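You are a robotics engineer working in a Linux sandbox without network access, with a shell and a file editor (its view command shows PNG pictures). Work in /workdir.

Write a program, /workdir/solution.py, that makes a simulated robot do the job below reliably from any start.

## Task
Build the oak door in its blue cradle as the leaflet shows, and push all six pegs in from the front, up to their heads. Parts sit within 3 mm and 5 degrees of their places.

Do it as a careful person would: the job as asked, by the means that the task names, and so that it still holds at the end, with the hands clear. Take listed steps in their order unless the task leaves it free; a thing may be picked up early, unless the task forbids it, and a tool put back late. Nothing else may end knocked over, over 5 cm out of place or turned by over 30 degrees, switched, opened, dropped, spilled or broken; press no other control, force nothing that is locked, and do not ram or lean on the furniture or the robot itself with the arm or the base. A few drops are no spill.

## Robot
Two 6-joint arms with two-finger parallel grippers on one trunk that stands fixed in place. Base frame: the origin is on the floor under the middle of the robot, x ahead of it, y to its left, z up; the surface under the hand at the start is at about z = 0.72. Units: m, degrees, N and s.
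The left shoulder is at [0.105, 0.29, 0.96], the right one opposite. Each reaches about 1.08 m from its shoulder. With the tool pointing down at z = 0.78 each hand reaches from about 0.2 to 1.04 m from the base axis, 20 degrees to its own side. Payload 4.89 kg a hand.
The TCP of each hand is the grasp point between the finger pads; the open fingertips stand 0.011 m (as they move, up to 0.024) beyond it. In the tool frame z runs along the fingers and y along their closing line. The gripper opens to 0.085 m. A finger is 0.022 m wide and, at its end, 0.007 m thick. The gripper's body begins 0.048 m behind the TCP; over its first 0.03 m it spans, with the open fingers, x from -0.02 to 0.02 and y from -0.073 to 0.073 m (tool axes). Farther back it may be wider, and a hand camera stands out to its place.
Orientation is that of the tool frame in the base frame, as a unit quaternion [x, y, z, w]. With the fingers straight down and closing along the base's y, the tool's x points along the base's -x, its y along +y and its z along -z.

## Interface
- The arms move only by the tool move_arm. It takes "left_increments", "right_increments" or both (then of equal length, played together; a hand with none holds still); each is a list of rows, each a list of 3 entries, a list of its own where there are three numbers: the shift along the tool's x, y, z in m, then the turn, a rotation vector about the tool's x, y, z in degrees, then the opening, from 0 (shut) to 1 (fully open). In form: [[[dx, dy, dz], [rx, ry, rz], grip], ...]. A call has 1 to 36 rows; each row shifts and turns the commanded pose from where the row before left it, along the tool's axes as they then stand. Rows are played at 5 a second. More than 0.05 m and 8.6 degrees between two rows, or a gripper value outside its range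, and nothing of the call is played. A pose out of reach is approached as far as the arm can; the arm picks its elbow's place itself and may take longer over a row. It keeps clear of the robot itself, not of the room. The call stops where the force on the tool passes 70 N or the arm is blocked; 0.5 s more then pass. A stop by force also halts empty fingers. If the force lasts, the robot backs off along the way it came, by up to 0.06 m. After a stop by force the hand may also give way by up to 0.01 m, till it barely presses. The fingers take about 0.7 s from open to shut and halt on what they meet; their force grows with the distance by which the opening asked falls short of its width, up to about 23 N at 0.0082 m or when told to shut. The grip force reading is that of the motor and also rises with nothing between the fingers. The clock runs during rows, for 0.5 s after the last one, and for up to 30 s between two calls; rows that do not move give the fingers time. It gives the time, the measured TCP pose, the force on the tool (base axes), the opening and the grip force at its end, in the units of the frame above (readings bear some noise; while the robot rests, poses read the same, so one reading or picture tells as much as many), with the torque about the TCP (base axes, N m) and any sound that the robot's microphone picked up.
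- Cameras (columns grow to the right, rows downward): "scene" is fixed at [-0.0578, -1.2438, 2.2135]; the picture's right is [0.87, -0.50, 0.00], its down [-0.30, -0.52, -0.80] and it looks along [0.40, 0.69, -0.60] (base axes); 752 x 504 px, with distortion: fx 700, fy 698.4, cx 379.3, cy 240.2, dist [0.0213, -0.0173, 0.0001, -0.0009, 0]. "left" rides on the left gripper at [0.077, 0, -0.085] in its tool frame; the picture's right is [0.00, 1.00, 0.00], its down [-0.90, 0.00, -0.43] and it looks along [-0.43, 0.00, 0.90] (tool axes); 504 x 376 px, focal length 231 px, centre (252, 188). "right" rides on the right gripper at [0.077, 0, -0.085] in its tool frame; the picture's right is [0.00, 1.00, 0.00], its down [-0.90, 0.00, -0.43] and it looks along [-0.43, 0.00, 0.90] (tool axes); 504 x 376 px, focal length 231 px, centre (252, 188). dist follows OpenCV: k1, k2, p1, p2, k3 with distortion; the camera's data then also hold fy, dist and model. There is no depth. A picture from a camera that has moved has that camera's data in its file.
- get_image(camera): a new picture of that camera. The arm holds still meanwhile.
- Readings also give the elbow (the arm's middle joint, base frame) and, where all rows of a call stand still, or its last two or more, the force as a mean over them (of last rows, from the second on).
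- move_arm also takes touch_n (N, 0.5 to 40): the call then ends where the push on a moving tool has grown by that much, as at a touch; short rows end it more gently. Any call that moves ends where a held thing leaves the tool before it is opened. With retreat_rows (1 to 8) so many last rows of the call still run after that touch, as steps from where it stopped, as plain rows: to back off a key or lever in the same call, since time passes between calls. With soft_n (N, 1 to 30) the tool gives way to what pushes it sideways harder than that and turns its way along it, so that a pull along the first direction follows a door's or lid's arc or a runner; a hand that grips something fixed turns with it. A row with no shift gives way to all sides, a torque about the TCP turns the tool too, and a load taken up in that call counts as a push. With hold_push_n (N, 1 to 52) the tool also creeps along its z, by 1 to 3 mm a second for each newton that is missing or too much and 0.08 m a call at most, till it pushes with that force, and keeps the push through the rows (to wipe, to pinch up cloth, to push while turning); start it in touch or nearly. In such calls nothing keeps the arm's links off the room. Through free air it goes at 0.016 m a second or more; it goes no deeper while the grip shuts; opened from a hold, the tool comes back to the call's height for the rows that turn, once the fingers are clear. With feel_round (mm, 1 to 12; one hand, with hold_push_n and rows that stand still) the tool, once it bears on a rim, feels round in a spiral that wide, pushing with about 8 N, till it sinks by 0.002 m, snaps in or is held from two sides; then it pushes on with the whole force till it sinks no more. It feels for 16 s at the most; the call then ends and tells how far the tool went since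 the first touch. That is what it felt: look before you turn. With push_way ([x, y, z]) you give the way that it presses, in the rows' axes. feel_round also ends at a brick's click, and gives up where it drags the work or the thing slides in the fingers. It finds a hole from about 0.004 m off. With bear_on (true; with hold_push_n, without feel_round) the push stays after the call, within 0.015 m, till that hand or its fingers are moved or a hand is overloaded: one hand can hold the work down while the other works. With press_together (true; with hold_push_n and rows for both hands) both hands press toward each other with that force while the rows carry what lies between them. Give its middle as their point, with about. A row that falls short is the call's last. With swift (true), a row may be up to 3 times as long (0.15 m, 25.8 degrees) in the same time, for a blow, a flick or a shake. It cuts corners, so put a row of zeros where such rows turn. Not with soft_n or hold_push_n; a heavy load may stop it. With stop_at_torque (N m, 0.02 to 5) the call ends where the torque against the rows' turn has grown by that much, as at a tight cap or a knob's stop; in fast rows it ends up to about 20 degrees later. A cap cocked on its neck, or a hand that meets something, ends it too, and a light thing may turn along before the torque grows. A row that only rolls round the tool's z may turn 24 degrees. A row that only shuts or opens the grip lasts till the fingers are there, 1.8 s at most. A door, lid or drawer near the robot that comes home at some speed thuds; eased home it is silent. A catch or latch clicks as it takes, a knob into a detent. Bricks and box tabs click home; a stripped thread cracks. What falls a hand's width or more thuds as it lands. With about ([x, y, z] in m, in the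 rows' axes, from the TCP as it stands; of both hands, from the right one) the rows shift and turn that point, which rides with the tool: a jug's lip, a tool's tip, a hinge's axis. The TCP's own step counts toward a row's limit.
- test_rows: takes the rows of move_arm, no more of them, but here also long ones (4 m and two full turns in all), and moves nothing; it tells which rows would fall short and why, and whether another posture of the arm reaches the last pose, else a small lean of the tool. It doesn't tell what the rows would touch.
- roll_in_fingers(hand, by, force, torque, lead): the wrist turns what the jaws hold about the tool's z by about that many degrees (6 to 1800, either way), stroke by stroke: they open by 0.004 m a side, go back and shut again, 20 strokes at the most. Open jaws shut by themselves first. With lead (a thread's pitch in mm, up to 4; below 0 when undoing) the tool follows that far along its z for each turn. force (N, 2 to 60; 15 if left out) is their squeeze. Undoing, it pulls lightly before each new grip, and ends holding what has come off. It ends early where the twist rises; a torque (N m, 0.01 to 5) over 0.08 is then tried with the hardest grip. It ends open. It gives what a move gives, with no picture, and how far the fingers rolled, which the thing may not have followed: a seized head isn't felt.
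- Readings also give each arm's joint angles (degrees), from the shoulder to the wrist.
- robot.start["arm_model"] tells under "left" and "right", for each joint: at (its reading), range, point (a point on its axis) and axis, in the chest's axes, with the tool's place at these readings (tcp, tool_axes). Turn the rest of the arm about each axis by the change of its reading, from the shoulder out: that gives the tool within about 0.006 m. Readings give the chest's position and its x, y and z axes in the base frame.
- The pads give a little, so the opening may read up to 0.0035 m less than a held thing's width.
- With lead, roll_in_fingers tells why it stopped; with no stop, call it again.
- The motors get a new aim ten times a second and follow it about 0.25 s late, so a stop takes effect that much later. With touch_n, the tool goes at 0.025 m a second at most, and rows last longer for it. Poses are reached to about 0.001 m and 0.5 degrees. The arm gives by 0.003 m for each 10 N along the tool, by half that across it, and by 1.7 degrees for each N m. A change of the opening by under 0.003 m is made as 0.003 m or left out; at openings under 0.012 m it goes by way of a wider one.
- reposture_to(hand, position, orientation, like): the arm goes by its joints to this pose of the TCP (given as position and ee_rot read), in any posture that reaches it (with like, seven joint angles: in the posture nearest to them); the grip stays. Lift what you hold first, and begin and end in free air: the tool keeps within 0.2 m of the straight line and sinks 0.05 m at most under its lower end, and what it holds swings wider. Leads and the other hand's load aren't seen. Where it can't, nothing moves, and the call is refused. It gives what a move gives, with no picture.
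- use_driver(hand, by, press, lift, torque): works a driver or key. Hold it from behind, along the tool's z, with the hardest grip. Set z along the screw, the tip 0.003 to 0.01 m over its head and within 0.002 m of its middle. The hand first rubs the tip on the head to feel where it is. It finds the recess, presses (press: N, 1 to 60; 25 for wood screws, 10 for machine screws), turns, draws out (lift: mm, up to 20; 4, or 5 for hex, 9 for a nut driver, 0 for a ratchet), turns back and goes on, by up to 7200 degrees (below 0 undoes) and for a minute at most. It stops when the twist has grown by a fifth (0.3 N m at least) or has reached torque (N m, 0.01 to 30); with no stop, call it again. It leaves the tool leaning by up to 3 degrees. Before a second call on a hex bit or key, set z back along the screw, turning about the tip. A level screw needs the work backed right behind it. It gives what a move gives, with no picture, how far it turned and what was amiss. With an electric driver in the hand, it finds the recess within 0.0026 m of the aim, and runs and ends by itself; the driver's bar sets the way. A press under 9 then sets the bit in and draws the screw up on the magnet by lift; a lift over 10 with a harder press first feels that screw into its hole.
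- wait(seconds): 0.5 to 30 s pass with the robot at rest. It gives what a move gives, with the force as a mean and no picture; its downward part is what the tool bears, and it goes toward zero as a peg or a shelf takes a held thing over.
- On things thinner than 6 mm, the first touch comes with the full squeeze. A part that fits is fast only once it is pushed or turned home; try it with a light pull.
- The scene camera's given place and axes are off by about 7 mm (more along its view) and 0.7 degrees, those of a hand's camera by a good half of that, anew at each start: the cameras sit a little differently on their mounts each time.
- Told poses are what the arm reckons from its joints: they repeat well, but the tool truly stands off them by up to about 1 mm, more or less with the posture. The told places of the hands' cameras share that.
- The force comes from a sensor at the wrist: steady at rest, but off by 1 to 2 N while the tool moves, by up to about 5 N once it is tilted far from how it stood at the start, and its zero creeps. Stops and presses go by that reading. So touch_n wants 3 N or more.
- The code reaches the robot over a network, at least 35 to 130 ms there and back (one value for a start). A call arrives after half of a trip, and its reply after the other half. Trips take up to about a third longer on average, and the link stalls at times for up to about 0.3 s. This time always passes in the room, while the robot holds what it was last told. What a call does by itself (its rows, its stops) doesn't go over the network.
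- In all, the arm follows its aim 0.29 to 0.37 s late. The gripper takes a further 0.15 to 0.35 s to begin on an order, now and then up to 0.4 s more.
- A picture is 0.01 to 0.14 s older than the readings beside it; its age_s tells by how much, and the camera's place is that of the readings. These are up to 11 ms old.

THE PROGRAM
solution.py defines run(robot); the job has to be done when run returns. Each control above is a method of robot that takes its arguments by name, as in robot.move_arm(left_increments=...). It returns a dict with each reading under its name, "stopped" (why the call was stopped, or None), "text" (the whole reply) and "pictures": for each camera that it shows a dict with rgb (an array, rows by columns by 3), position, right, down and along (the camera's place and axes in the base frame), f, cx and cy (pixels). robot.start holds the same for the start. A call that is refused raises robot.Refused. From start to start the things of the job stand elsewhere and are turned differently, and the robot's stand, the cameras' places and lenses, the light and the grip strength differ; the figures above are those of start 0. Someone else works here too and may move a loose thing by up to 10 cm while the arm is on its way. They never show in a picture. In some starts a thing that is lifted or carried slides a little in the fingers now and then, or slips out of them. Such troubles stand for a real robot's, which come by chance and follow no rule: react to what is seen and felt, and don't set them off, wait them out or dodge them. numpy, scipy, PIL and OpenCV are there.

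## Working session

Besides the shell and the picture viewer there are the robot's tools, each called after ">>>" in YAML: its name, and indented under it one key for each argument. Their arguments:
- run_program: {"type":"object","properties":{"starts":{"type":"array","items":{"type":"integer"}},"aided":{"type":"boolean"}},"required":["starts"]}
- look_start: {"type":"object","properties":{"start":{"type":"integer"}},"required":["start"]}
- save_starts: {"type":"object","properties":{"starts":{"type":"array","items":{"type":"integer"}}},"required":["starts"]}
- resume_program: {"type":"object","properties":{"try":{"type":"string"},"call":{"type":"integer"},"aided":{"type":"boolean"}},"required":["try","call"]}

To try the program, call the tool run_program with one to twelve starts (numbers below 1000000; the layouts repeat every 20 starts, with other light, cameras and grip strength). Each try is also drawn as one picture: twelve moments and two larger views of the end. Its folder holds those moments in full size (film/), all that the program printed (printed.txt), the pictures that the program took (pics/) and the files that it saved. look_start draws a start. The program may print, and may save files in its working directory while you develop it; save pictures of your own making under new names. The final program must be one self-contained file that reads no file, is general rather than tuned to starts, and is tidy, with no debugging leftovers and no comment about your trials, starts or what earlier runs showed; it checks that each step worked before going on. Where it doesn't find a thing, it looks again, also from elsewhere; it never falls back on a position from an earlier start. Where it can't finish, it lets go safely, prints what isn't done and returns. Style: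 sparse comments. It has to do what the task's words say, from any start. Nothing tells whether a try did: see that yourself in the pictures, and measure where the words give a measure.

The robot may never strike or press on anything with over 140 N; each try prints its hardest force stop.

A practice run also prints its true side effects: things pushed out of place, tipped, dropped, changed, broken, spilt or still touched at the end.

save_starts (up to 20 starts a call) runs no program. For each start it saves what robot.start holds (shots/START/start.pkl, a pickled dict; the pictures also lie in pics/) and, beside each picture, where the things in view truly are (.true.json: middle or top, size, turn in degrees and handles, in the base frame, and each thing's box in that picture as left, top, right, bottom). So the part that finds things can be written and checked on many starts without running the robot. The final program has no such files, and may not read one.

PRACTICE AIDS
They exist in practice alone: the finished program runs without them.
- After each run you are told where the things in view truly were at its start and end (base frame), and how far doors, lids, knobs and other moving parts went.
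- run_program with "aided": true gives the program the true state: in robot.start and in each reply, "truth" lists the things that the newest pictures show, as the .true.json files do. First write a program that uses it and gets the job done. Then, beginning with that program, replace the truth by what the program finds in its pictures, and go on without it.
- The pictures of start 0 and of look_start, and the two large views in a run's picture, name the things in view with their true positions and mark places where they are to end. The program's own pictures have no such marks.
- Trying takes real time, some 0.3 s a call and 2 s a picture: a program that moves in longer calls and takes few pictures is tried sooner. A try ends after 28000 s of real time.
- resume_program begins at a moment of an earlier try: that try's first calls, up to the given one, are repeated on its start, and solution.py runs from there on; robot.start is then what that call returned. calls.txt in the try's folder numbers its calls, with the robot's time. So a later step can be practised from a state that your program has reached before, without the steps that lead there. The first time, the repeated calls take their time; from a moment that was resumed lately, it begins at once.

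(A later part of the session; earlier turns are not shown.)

```bash
cd /workdir && wc -l src/*.py && cat src/e_find.py
```

```text
   242 src/a_shapes.py
   175 src/b_arm.py
   208 src/c_vision.py
   138 src/d_hand.py
   258 src/e_find.py
   178 src/f_steps.py
   174 src/g_bench.py
   610 src/h_job.py
  1983 total


# ---------------------------------------------------------------- finding things by their colour

CELL = 4
IN_SIGHT = 0.4


def chroma(view):
    r, g, b = np.log(cv2.GaussianBlur(view.image, (0, 0), 1.0) + 4).transpose(2, 0, 1)
    return r - g, g - b


def blue(view, table):
    red, yellow = chroma(view)
    return np.clip((-red - yellow - 0.08) / 0.1, 0, 1)


def oak(view, table):
    """How much redder than the table each pixel is."""
    red, yellow = chroma(view)
    hue = red - 0.75 * yellow
    patch = np.c_[np.mgrid[-280:60:10, -500:500:10].reshape(2, -1).T, np.zeros(3400)]
    patch = apply(table, patch)
    column, row = view.project(patch[view.shows(patch, [])]).round().astype(int).T
    wooden = (red + yellow)[row, column] > 0.15
    if wooden.sum() < 20:
        return np.zeros_like(hue)
    plain_hue = np.percentile(hue[row, column][wooden], 40)
    plain_warmth = np.percentile((red + yellow)[row, column][wooden], 40)
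    return np.clip((hue - plain_hue - 0.02) / 0.045, 0, 1) * np.clip((red + yellow - plain_warmth + 0.2) / 0.1, 0, 1)


class Search:
    """Looks for resting shapes in the space that all views show in one colour."""

    def __init__(self, views, colour, table, area, known=()):
        self.views, self.table, self.known = views, table, list(known)
        self.grid = np.stack(np.meshgrid(*(np.arange(*span(side), CELL) for side in area), 0), -1)[:, :, 0]
        self.colours = [colour(view, table) for view in views]
        self.free = [1 - view.covered(view.hands + self.known) for view in views]

    def exclude(self, body):
        self.known.append(body)
        self.free = [free * (1 - view.covered([body])) for view, free in zip(self.views, self.free)]

    def layer(self, height):
        points, sums = apply(self.table, self.grid + height * Z), 0
        for view, colour, free in zip(self.views, self.colours, self.free):
            sums += cv2.remap(np.dstack([colour * free, free]), view.project(points).astype(np.float32), None, 1)
        return (sums[..., 0] / (sums[..., 1] + 0.4)) ** 3

    def candidates(self, shape, rest, yaws, count=3):
        """The likeliest poses, with their scores, of a shape that rests like this at some of these yaws."""
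        lo, hi = np.sort(apply(rest, shape.corners), axis=0)[[0, -1]]
        heights = np.linspace(lo[2], hi[2], 9)[[2, 4, 6, 7]]
        filled = np.mean([self.layer(h) for h in heights], 0)
        above = self.layer(hi[2] + 14)
        half = np.maximum((hi - lo)[:2] / 2, CELL)
        size = int((norm(half) + 14) / CELL) + 1
        cells = np.dstack(np.meshgrid(*[np.arange(-size, size + 1) * CELL] * 2))
        scores = []
        for yaw in yaws:
            out = (abs(cells @ turn(Z, yaw)[:2, :2]) - half).max(2)
            inside = np.clip(0.5 - out / CELL, 0, 1)
            around = np.clip(2 - abs(out - 8) / CELL, 0, 1)
            inside, around = inside / inside.sum(), around / around.sum()
            scores.append(cv2.filter2D(filled, -1, inside - 0.7 * around) - 0.5 * cv2.filter2D(above, -1, inside))
        best, found = np.max(scores, 0), []
        while len(found) < count and best.max() > 0.03:
            cell = np.unravel_index(best.argmax(), best.shape)
            yaw = yaws[np.argmax([score[cell] for score in scores])]
            found.append((best[cell], self.table @ shift(self.grid[cell]) @ turn(Z, yaw) @ rest))
            best[norm(self.grid - self.grid[cell], axis=2) < 25] = -1
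        return found

    def find(self, variants, yaws, reach, count=12):
        """The best match among variants (shape, resting pose) that all take up the same space, or None."""
        shape, rest = variants[0]
        trials = []
        for filled, pose in self.candidates(shape, rest, yaws, count):
            body = Body(shape, pose)
            trials.append((snap(self.views, body, self.known, lattice((reach, reach))) + 0.2 * filled, body))
        if not trials:
            return None
        body = max(trials, key=lambda trial: trial[0])[1]
        fit(self.views, {body: (4, 4, 4, 1, 1, 2)}, self.known, reaches=COARSE[1:], arm_error=(0.1, 0.02))
        body = max((Body(other, body.pose @ inv(rest) @ pose) for other, pose in variants),
                   key=lambda variant: evidence(self.views, variant, self.known))
        return body if support(self.views, body, self.known)[0] > 0.28 else None


class Hunt:
    """Looks for oak parts that may lie anyhow, in the oak that the known bodies don't account for."""

    def __init__(self, views, table):
        self.views, self.table, self.random = views, table, np.random.default_rng(0)
        self.colours = [oak(view, table) for view in views]
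        self.votes, self.masks = [], {}

    def covered(self, view, bodies):
        for body in bodies:
            if (view, body, body.pose.tobytes()) not in self.masks:
                self.masks[view, body, body.pose.tobytes()] = view.covered([body]) > 0.3
        return np.any([self.masks[view, body, body.pose.tobytes()] for body in bodies], 0)

    def assume(self, known):
        """Each pixel votes for or against a further part; it abstains where a known body may hide one."""
        self.votes = [colour * ~self.covered(view, view.hands + [b for b in known if b.shape in SYMMETRY])
                      - (1 - colour) * ~self.covered(view, view.hands + known)
                      for view, colour in zip(self.views, self.colours)]

    def poll(self, points):
        return [cv2.remap(votes, view.project(points).astype(np.float32), None, cv2.INTER_LINEAR)
                for view, votes in zip(self.views, self.votes)]

    def agreement(self, shape, poses):
        """For each pose, the share of the shape's outline that shows as oak less the share that doesn't."""
        points, areas = shape.skin
        points, total = apply(poses, points), 0
        for view, votes in zip(self.views, self.poll(points)):
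            sight = ((view.eye() - poses[:, :3, 3])[:, None] @ poses[:, :3, :3])[:, 0]
            distance = norm(sight, axis=1)
            total += (votes * abs(sight @ areas.T)).sum(1) / distance * (400 / distance.clip(250)) ** 2
        height = points[..., 2].min(1) - self.table[2, 3]
        unlikely = np.interp(height, (-500, 0, 12, 40, 400), (10, 0, 0.01, 0.3 * (shape is PEG) + 0.03, 0.4))
        return 2 * total / (len(self.views) * norm(areas, axis=1).sum()) - unlikely

    def within(self, points):
        local = apply(inv(self.table), points)
        return (abs(local) < (360, 600, 300)).all(1) & ~LEAFLET.holds(local - 15 * X).astype(bool)

    def seeds(self):
        """Places that show as unaccounted oak from many sides, the likeliest first."""
        places = []
        for view, votes in zip(self.views, self.votes):
            pixels = self.random.permutation(np.argwhere(votes > 0.5))[:3000, ::-1]
            rays = np.c_[(pixels - view.centre) / view.focal, np.ones(len(pixels))] @ view.camera()[:3, :3].T
            heights = self.table[2, 3] + 3 + 280 * self.random.random((20, len(rays))) ** 3
            found = view.eye() + rays * ((heights - view.eye()[2]) / rays[:, 2])[..., None]
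            places.append(found.reshape(-1, 3)[self.within(found.reshape(-1, 3))])
        places = np.vstack(places + [self.table[:3, 3]])
        scores = np.concatenate([sum(np.minimum(votes, 2 * votes) for votes in self.poll(some[None]))[0]
                                 for some in np.array_split(places, len(places) // 30000 + 1)])
        best = places[np.argsort(-scores)[:20000]]
        return best[np.sort(np.unique(best // 8, axis=0, return_index=True)[1])]

    def climb(self, shape, poses, known):
        """Lets many guesses wander towards better agreement, dropping the worst as their steps shrink."""
        size, rounds, probes = norm(shape.hi), 36, self.random.permutation(shape.skin[0])[:50]
        for i, step in enumerate(np.geomspace(size / 4, 0.5, rounds)):
            tries = max(14, 700 // len(poses))
            twists = self.random.normal(size=(len(poses) * tries, 6)) * np.repeat((step, np.degrees(step / size)), 3)
            twists[:, 3:] *= np.minimum(size / np.hypot(np.roll(shape.hi, 1), np.roll(shape.hi, 2)), 6)
            moves = twist(twists * (self.random.random(twists.shape) < 0.5)).reshape(len(poses), tries, 4, 4)
            moves[:, 0] = np.eye(4)
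            moves[:, 1:4] = moves[:, 1:4] @ QUARTER_TURNS[self.random.integers(24, size=(len(poses), 3))]
            trials = (poses[:, None] @ moves).reshape(-1, 4, 4)
            scores = self.agreement(shape, trials) + self.within(trials[:, :3, 3])
            if i > 12:
                depths = -distances(apply(trials, probes).reshape(-1, 3), 0, known).reshape(len(trials), -1)
                scores -= np.clip(depths / 4 - 0.4, 0, 1).mean(1)
            scores = scores.reshape(len(poses), tries)
            order = np.argsort(-scores.max(1))[:max(4, int(200 * 0.87 ** i))]
            poses = trials[order * tries + scores[order].argmax(1)]
        return poses[0]

    def credit(self, body, known):
        """How well the pictures bear a body out; nothing if it shows the wrong colour or rests on nothing."""
        resting = spacing(body.shape, [body.pose], known + [Body(TABLE, self.table)]) < 6
        plausible = resting and self.agreement(body.shape, body.pose[None])[0] > -0.02
        share, pieces = support(self.views, body, known)
        return plausible * share * pieces / (pieces + 3)

    def find(self, part, known, seats=()):
        """Moves a part to where it agrees best with the pictures; tells whether they bear that out."""
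        self.assume(known)
        places, rivals = self.seeds(), [Body(part.shape, pose) for pose in (part.pose, *seats)]
        for rival in rivals:
            polish(self.views, rival, known)
        for attempt in range(8 if part.shape is PEG else 4):
            guesses = twist(np.c_[np.resize(places, (200, 3)), Rotation.random(200, attempt).as_rotvec(degrees=True)])
            guesses[:10 * (attempt == 0)] = part.pose
            rivals.append(Body(part.shape, self.climb(part.shape, guesses, known)))
            polish(self.views, rivals[-1], known)
            lay_flat(self.views, rivals[-1], known, self.table)
            if self.credit(rivals[-1], known) > (0.5 if part.shape is PANEL else 0.6):
                break
            if part.shape is PEG or attempt:
                places = places[norm(places - rivals[-1].pose[:3, 3], axis=1) > 60]
        rivals = [rival for rival in rivals if self.credit(rival, known) > IN_SIGHT]
        if rivals:
            part.pose = max(rivals, key=lambda rival: evidence(self.views, rival, known)).pose
        return bool(rivals)


def polish(views, part, scene):
    """Lays a roughly known part on the edges seen; its roll round its length is least sure, so several are tried."""
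    reach = np.r_[2, 2, 2, np.degrees(2 / np.hypot(np.roll(part.shape.hi, 1), np.roll(part.shape.hi, 2)))]
    twists, best = np.random.default_rng(0).normal(size=(4000, 6)) * reach, -1
    twists[0] = 0
    for roll in (0, 45, 90, 135):
        rival = Body(part.shape, part.pose @ turn(part.shape.length, roll))
        for scale in (1.5, 1, 0.5):
            snap(views, rival, scene, scale * twists, rival.pose, 0.01)
            turn_right(views, rival, scene, 0)
        fit(views, {rival: tuple(reach)}, scene, reaches=COARSE[2:], arm_error=(0.3, 0.05))
        turn_right(views, rival, scene, 0)
        share = support(views, rival, scene)[0]
        if share > best + 0.03:
            best, part.pose = share, rival.pose
        if not 0.25 < best < 0.62:
            break


def lay_flat(views, part, scene, table):
    """Most fallen parts rest on a face, so each such lie is tried, and kept unless the pictures speak against it."""
    shape, local = part.shape, inv(table) @ part.pose
    along, size = local[:3, :3] @ shape.length, norm(shape.hi)
    if abs(along[2]) > 0.5 or local[2, 3] > 40:
        return
    floor = 0.5 + 11.6 * PLATE.holds(local[None, :3, 3] * (1, 1, 0))[0]
    place = table @ shift(*local[:2, 3], floor) @ turn(Z, np.degrees(np.arctan2(along[1], along[0])))
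    rivals = [Body(shape, place @ shift(-apply(rest, shape.corners)[:, 2].min() * Z) @ rest)
              for rest in QUARTER_TURNS if rest[0, :3] @ shape.length > 0.5]
    reach, turning = min(size / 5, 16), np.degrees(5 / size)
    slides = lattice((reach, reach, 0, 0, 0, turning), (reach / 10, reach / 10, 1, 1, 1, turning / 4))
    for rival in rivals:
        snap(views, rival, scene, slides, place, 0.02)
    flat = max(rivals, key=lambda rival: evidence(views, rival, scene))
    level = firmness((1, 1, 0.2, 0.05, 0.05, turning / 4), inv(place) @ flat.pose)
    fit(views, {flat: level}, scene, reaches=COARSE[2:], arm_error=(0.3, 0.05))
    turn_right(views, flat, scene, 0)
    if evidence(views, flat, scene) > 0.9 * evidence(views, part, scene):
        part.pose = flat.pose


def trace_peg(view, peg):
    """Swings a held peg until its ends lie on the steps of brightness seen from above; tells how clear they are."""
    marks, weights = [(19.5, 0, 2.1), (-2.5, 4.3, 5), (-2.5, -4.3, 5), (-19.5, 2, -5), (-19.5, -2, -5)], (2, 0.5, 0.5, -1, -1)
    sharp, soft = (cv2.GaussianBlur(view.image[..., 1], (0, 0), blur) for blur in (0.7, 4))
    rise = np.tanh(cv2.Sobel(sharp, -1, 0, 1) / (1.5 * soft + 15))
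    head = shift(apply(peg.pose, -11 * X) - view.eye()) @ view.camera()
    slides = lattice((0, 6, 0, 25), (1, 0.2, 1, 0.5, 1, 1))
    poses = head @ twist(slides) @ inv(head) @ peg.pose
    seen = cv2.remap(rise, view.project(apply(poses, marks)).astype(np.float32), None, cv2.INTER_CUBIC) @ weights
    best = (seen - 0.3 * norm(slides / (1, 6, 1, 25, 1, 1), axis=1)).argmax()
    peg.pose = poses[best]
    return seen[best]


def turn_right(views, part, scene, doubt=0.3):
    """Turns a part over if the pictures show it to be the other way round."""
    others, judge = [body for body in scene if body is not part], hollowness if part.shape in HOLLOWS else evidence
    flips = [np.eye(4)] + HALF_TURNS * (part.shape in (STILE, END_RAIL) or part.shape is PEG and not doubt)
    scores = [judge(views, Body(part.shape, part.pose @ flip), others) for flip in flips]
    if max(scores) > scores[0] + doubt:
        part.pose = part.pose @ flips[np.argmax(scores)]
```

```bash
cd /workdir && cat src/g_bench.py && cat dev/mk.sh dev/dev.sh && cat /tmp/z4.py && cat dev/tb2.py
```

```text
# ---------------------------------------------------------------- knowing where things are

class Bench:
    """The two hands and what they have seen of the table."""

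    def __init__(self, robot):
        self.robot = robot
        self.hands = left, right = Hand(robot, "left"), Hand(robot, "right")
        left.other, right.other = right, left
        self.cradle = Body(CRADLE, shift(800, 0, 720))
        self.loose, self.racks, self.placed = [], [], {}
        self.seen, self.setbacks, self.random = False, 0, np.random.default_rng(0)

    def holder(self):
        return next((hand for hand in self.hands if hand.load), None)

    def due(self):
        """The steps left in the first stage that isn't finished."""
        return next(filter(None, ([step for step in stage if step not in self.placed] for stage in STAGES)), [])

    def doubt(self):
        """A random cost, so that a way that keeps failing isn't chosen every time."""
        return self.random.random() * 2 * np.clip(self.setbacks - 1, 0, 4)

    def scene(self, *without):
        return [b for b in [self.cradle] + self.loose + self.racks + list(self.placed.values()) if b not in without]

    def obstacles(self, *without):
        shapes = [TABLE, LEAFLET] + [UNSEEN] * (not self.seen)
        return self.scene(*without) + [Body(shape, self.cradle.pose) for shape in shapes]

    def racked(self, part):
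        return any(norm((rack.pose - part.pose)[:3, 3]) < 6 for rack in self.racks)

    def along(self, offset):
        return shift(self.cradle.pose[:3, :3] @ offset)

    def goal(self, step):
        """Where a step's part belongs, given where its hosts were last seen."""
        offsets = []
        for host in step.hosts:
            nearest = apply(inv(host.pose), step.pose[:3, 3] + step.way[-1]).clip(host.shape.lo, host.shape.hi)
            offsets.append(apply(self.placed[host].pose, nearest) - apply(self.cradle.pose @ host.pose, nearest))
        return shift(np.mean(offsets or [0 * X], 0)) @ self.cradle.pose @ step.pose

    def move(self, hand, goal, opening=None):
        """The fingers may widen on the way, but they narrow only on arrival."""
        hand.opening = max(hand.opening, opening or 0)
        route = hand.route(goal, self.obstacles())
        if route is None and not hand.other.load:
            aside = hand.other.route(hand.other.rest, self.obstacles())
            if aside:
                hand.other.travel(aside)
                route = hand.route(goal, self.obstacles())
        if route is None:
            raise Trouble(f"the {hand.side} hand has no free way")
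        hand.travel(route)
        if opening is not None and opening < hand.opening:
            hand.set_opening(opening)

    def park(self, hand):
        if norm(untwist(inv(hand.rest) @ hand.pose)) > 20:
            self.move(hand, hand.rest)
        if self.seen and hand.opening > 25:
            hand.set_opening(20)

    def glance(self, hand, point, heading, dip, distance, through=()):
        """A view of a point past some bodies from about this direction, or None where the hand can't get to any."""
        obstacles = self.obstacles()

        def usable(goal):
            q = hand.chain.joints(goal)
            eye = (goal @ hand.mount.pose)[:3, 3]
            clear = q is not None and goal[0, 3] > 270 and hand.rooms([q], obstacles, berth=20 + 5 * min(self.setbacks, 8))[0] > 16
            return clear and not hidden(eye, point[None], through)[0]

        goals = (hand.viewpoint(point, *np.add((heading, dip, distance), more)) for more in NUDGES)
        for goal in itertools.islice(filter(usable, goals), 0, 12, 4):
            route = hand.route(goal, obstacles)
            if route is not None:
                hand.travel(route)
                return hand.look()
        return None

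    def tour(self, sights, veer=0):
        views = []
        for hand, its in zip(self.hands, sights):
            self.park(hand.other)
            views += [self.glance(hand, apply(self.cradle.pose, point), heading + veer, *way) for point, heading, *way in its]
        return [view for view in views if view]

    def spot_cradle(self, views):
        search = Search(views, blue, shift(720 * Z), ((400, 1200), 850))
        found = search.candidates(PLATE, UPRIGHT, np.arange(-90, 90, 3), 1)
        if found:
            self.cradle.pose = found[0][1]
        return bool(found)

    def survey(self):
        views = [hand.look(self.robot.start["pictures"][hand.side]) for hand in self.hands]
        mounts = {hand.mount: (4, 0.4) for hand in self.hands}
        self.spot_cradle(views)
        for veer, enough in ((0, 0.5), (20, 0.42), (-20, 0.3)):
            self.cradle.pose = shift(self.cradle.pose[:3, 3])
            views += self.tour(SIGHTS, veer)
            for hand in self.hands:
                align_mount([view for view in views if view.mount is hand.mount])
            self.spot_cradle(views)
            snap(views, self.cradle, [], lattice((40, 14, 0, 0, 0, 6), (2, 2, 1, 1, 1, 0.5)), self.cradle.pose)
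            fit(views, {self.cradle: (10, 10, 2, 0.02, 0.02, 3), **mounts}, [], reaches=COARSE + FINE)
            if support(views, self.cradle, [])[0] > enough:
                break
        else:
            raise Trouble("the cradle isn't in sight")
        search = Search(views, oak, self.cradle.pose, ((-320, 80), (-520, 450)), [self.cradle])
        for count, *kind in STOCK:
            for _ in range(count):
                part = search.find(*kind) or Body(kind[0][0][0], NOWHERE)
                part.shape = PEG if part.shape is PEG_HEAD else part.shape
                search.exclude(part)
                self.loose.append(part)
                if part.shape in RACKS:
                    place = shift((part.pose - self.cradle.pose)[:3, 3]) @ self.cradle.pose
                    self.racks.append(Body(RACKS[part.shape], place))
                    search.known.append(self.racks[-1])
        scene = self.scene()
        max((p for p in self.loose if p.shape is END_RAIL), key=lambda rail: evidence(
            views, Body(CENTRE_RAIL, rail.pose), self.scene(rail)) - evidence(views, rail, scene)).shape = CENTRE_RAIL
        for part in self.loose[:2]:
            snap(views, part, scene, lattice((0, 40), 1), part.pose)
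        fit(views, {self.cradle: (1, 1, 1, 0.02, 0.02, 0.2), **dict.fromkeys(self.loose, (2, 0.5)), **mounts}, scene)
        self.seen = True
        for hand in self.hands:
            hand.brink = apply(self.cradle.pose, -250 * X)[0]
        if any(part.pose[2, 3] < 0 for part in self.loose):
            self.take_stock()

    def measure(self, views, part=None, sigma=None):
        """Fits the door so far, and a part, to some views."""
        loose = {part: sigma} if part else {}
        for step, other in self.placed.items():
            if other.shape is not PEG:
                other.pose, loose[other] = self.cradle.pose @ step.pose, (0.6, 0.8, 0.4, 0.1, 0.4, 0.1)
        fit(views, loose, self.scene(), [self.cradle], COARSE[1:])
        return part and support(views, part, self.scene())[0]

    def withdraw(self, hand):
        if hand.rooms([hand.angles], self.obstacles())[0] < 15:
            hand.back_off()
        rise = self.cradle.pose[2, 3] + 300 - hand.pose[2, 3]
        hand.travel(rise > 20 and hand.route(shift(rise * Z) @ hand.pose, self.obstacles()) or [])

    def take_stock(self):
        """Looks the whole table over and finds again whatever has moved."""
        for action, hand in itertools.product((self.withdraw, self.park), self.hands):
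            action(hand)
        self.seen, views, moved = False, [], []
        for veer in (0, 25) if self.setbacks < 2 else self.random.uniform(-40, 40, 2):
            views += self.tour([near + far for near, far in zip(SIGHTS, WIDER)], veer)
            hunt, missing = Hunt(views, self.cradle.pose), []
            for part in sorted(self.loose, key=lambda part: -norm(part.shape.hi)):
                if support(views, part, self.scene())[0] < (0.25 if self.racked(part) else IN_SIGHT):
                    seats = [self.goal(step) for step in self.due() if step.shape is part.shape is not PEG]
                    (moved if hunt.find(part, self.scene(part), seats) else missing).append(part)
            if not missing:
                break
        self.seen = True
        for part in dict.fromkeys(part for part in moved if part not in missing):
            point = apply(inv(self.cradle.pose), part.pose[:3, 3])
            close = self.tour([[(point, side * heading, 50, 230) for heading in (70, -10)] for side in SIDES])
            polish(views + close, part, self.scene(part))
            lay_flat(close or views, part, self.scene(part), self.cradle.pose)
cd /workdir; cat src/[a-z]_*.py > /tmp/lib.py
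cd /workdir; sh dev/mk.sh; cat /tmp/lib.py dev/wrap.py | sed "s/^DROPS = {} #DROPS/DROPS = ${1:-dict()}/" > solution.py; python3 -c "exec(open('/tmp/lib.py').read())"
exec(open('/workdir/dev/ld.py').read())
run,k,n,c,tilt={'0':('033_start145',145,2,(8,1,93),58),'1':('033_start143',143,2,(1,0,95),90)}[sys.argv[1]]
V,Bd,d=loadfit(f'/workdir/runs/{run}/tour{n}.pkl'); C=Bd[0].pose
part=next(b for b in Bd if b.pose[2,3]<0); known=[b for b in Bd if b is not part]
h=Hunt(V,C); h.assume(known); T=Body(STILE,trueC(k)@shift(c)@turn(Y,tilt))
sh=lambda b:(untwist(inv(C)@b.pose)[:3].round(0),b.pose[2,:3].round(2),'ag %.2f sup %.2f ev %.0f'%(h.agreement(STILE,b.pose[None])[0],support(V,b,known)[0],evidence(V,b,known)))
print('truth',*sh(T)); polish(V,T,known); print('truth polished',*sh(T))
places=h.seeds()
for i in range(4):
    t=time.time(); g=twist(np.c_[np.resize(places,(200,3)),Rotation.random(200,i+1).as_rotvec(degrees=True)])
    b=Body(STILE,h.climb(STILE,g,known)); print('climb',*sh(b),round(time.time()-t)); polish(V,b,known); print('   pol',*sh(b),round(time.time()-t))
ims=[cv2.resize(cv2.rotate(np.hstack([v.image.astype(np.uint8)[:,:,::-1],np.dstack([(vt*127+127).astype(np.uint8)]*3)]),cv2.ROTATE_180),None,fx=.6,fy=.6) for v,vt in list(zip(V,h.votes))[:9]]
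cv2.imwrite(f'/tmp/z4_{sys.argv[1]}.png',np.vstack([np.hstack(ims[i:i+3]) for i in (0,3,6)]))
# hunts recorded in aided runs, against the truth
exec(open('/workdir/dev/ld.py').read())
import re
NAME={'stile':'stile','end':'end','centre':'centre','panel':'panel','peg':'peg'}; SH={'stile':STILE,'end':END_RAIL,'centre':CENTRE_RAIL,'panel':PANEL,'peg':PEG}
cases=[]
for run in sorted(sum((glob.glob(f'/workdir/runs/{p}_*') for p in sys.argv[2].split(',')),[])):
    for l in open(run+'/log.txt'):
        m=re.match(r'  HUNT (\w+) (\w+) tour (\d+) \[(.*?)\]',l)
        if m and os.path.exists(f'{run}/tour{int(m[3])+1}.pkl') and (not cases or cases[-1][:2]!=(run,m[1]) or norm(cases[-1][3]-np.array(m[4].split(),float))>15): cases.append((run,m[1],int(m[3]),np.array(m[4].split(),float),m[2]))
for run,name,n,at,was in cases[int(sys.argv[1])::2]:
    V,B,d=loadfit(f'{run}/tour{n}.pkl'); V2,_,d2=loadfit(f'{run}/tour{n+1}.pkl'); C=B[0].pose
    if not d.get('truth'): continue
    part=min((b for b in B if b.shape is SH[name]),key=lambda b:support(V,b,B)[0]); K=[b for b in B if b is not part]; t0=time.time()
    ok=Hunt(V,C).find(part,K); t1=time.time()-t0
    T=d['truth']; T=T['things'] if isinstance(T,dict) else T
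    t=min((t for t in T if name in t['name']),key=lambda t:norm(apply(inv(C),np.array(t['centre'])*1000)-at)); c=np.array(t['centre'])*1000
    a=part.pose; s0=support(V,part,K)[0]
    if ok and len(V2)<=4: polish(V+V2,part,K); lay_flat(V2,part,K,C)
    print(run[-11:],n,name,was,ok,'true',apply(inv(C),c).round(0),t['tilt'],'err',(a[:3,3]-c).round(1),'->',(part.pose[:3,3]-c).round(1),'up',part.pose[2,:3].round(2),'sup %.2f %.2f %.0fs'%(s0,support(V,part,K)[0],t1),flush=True)
```

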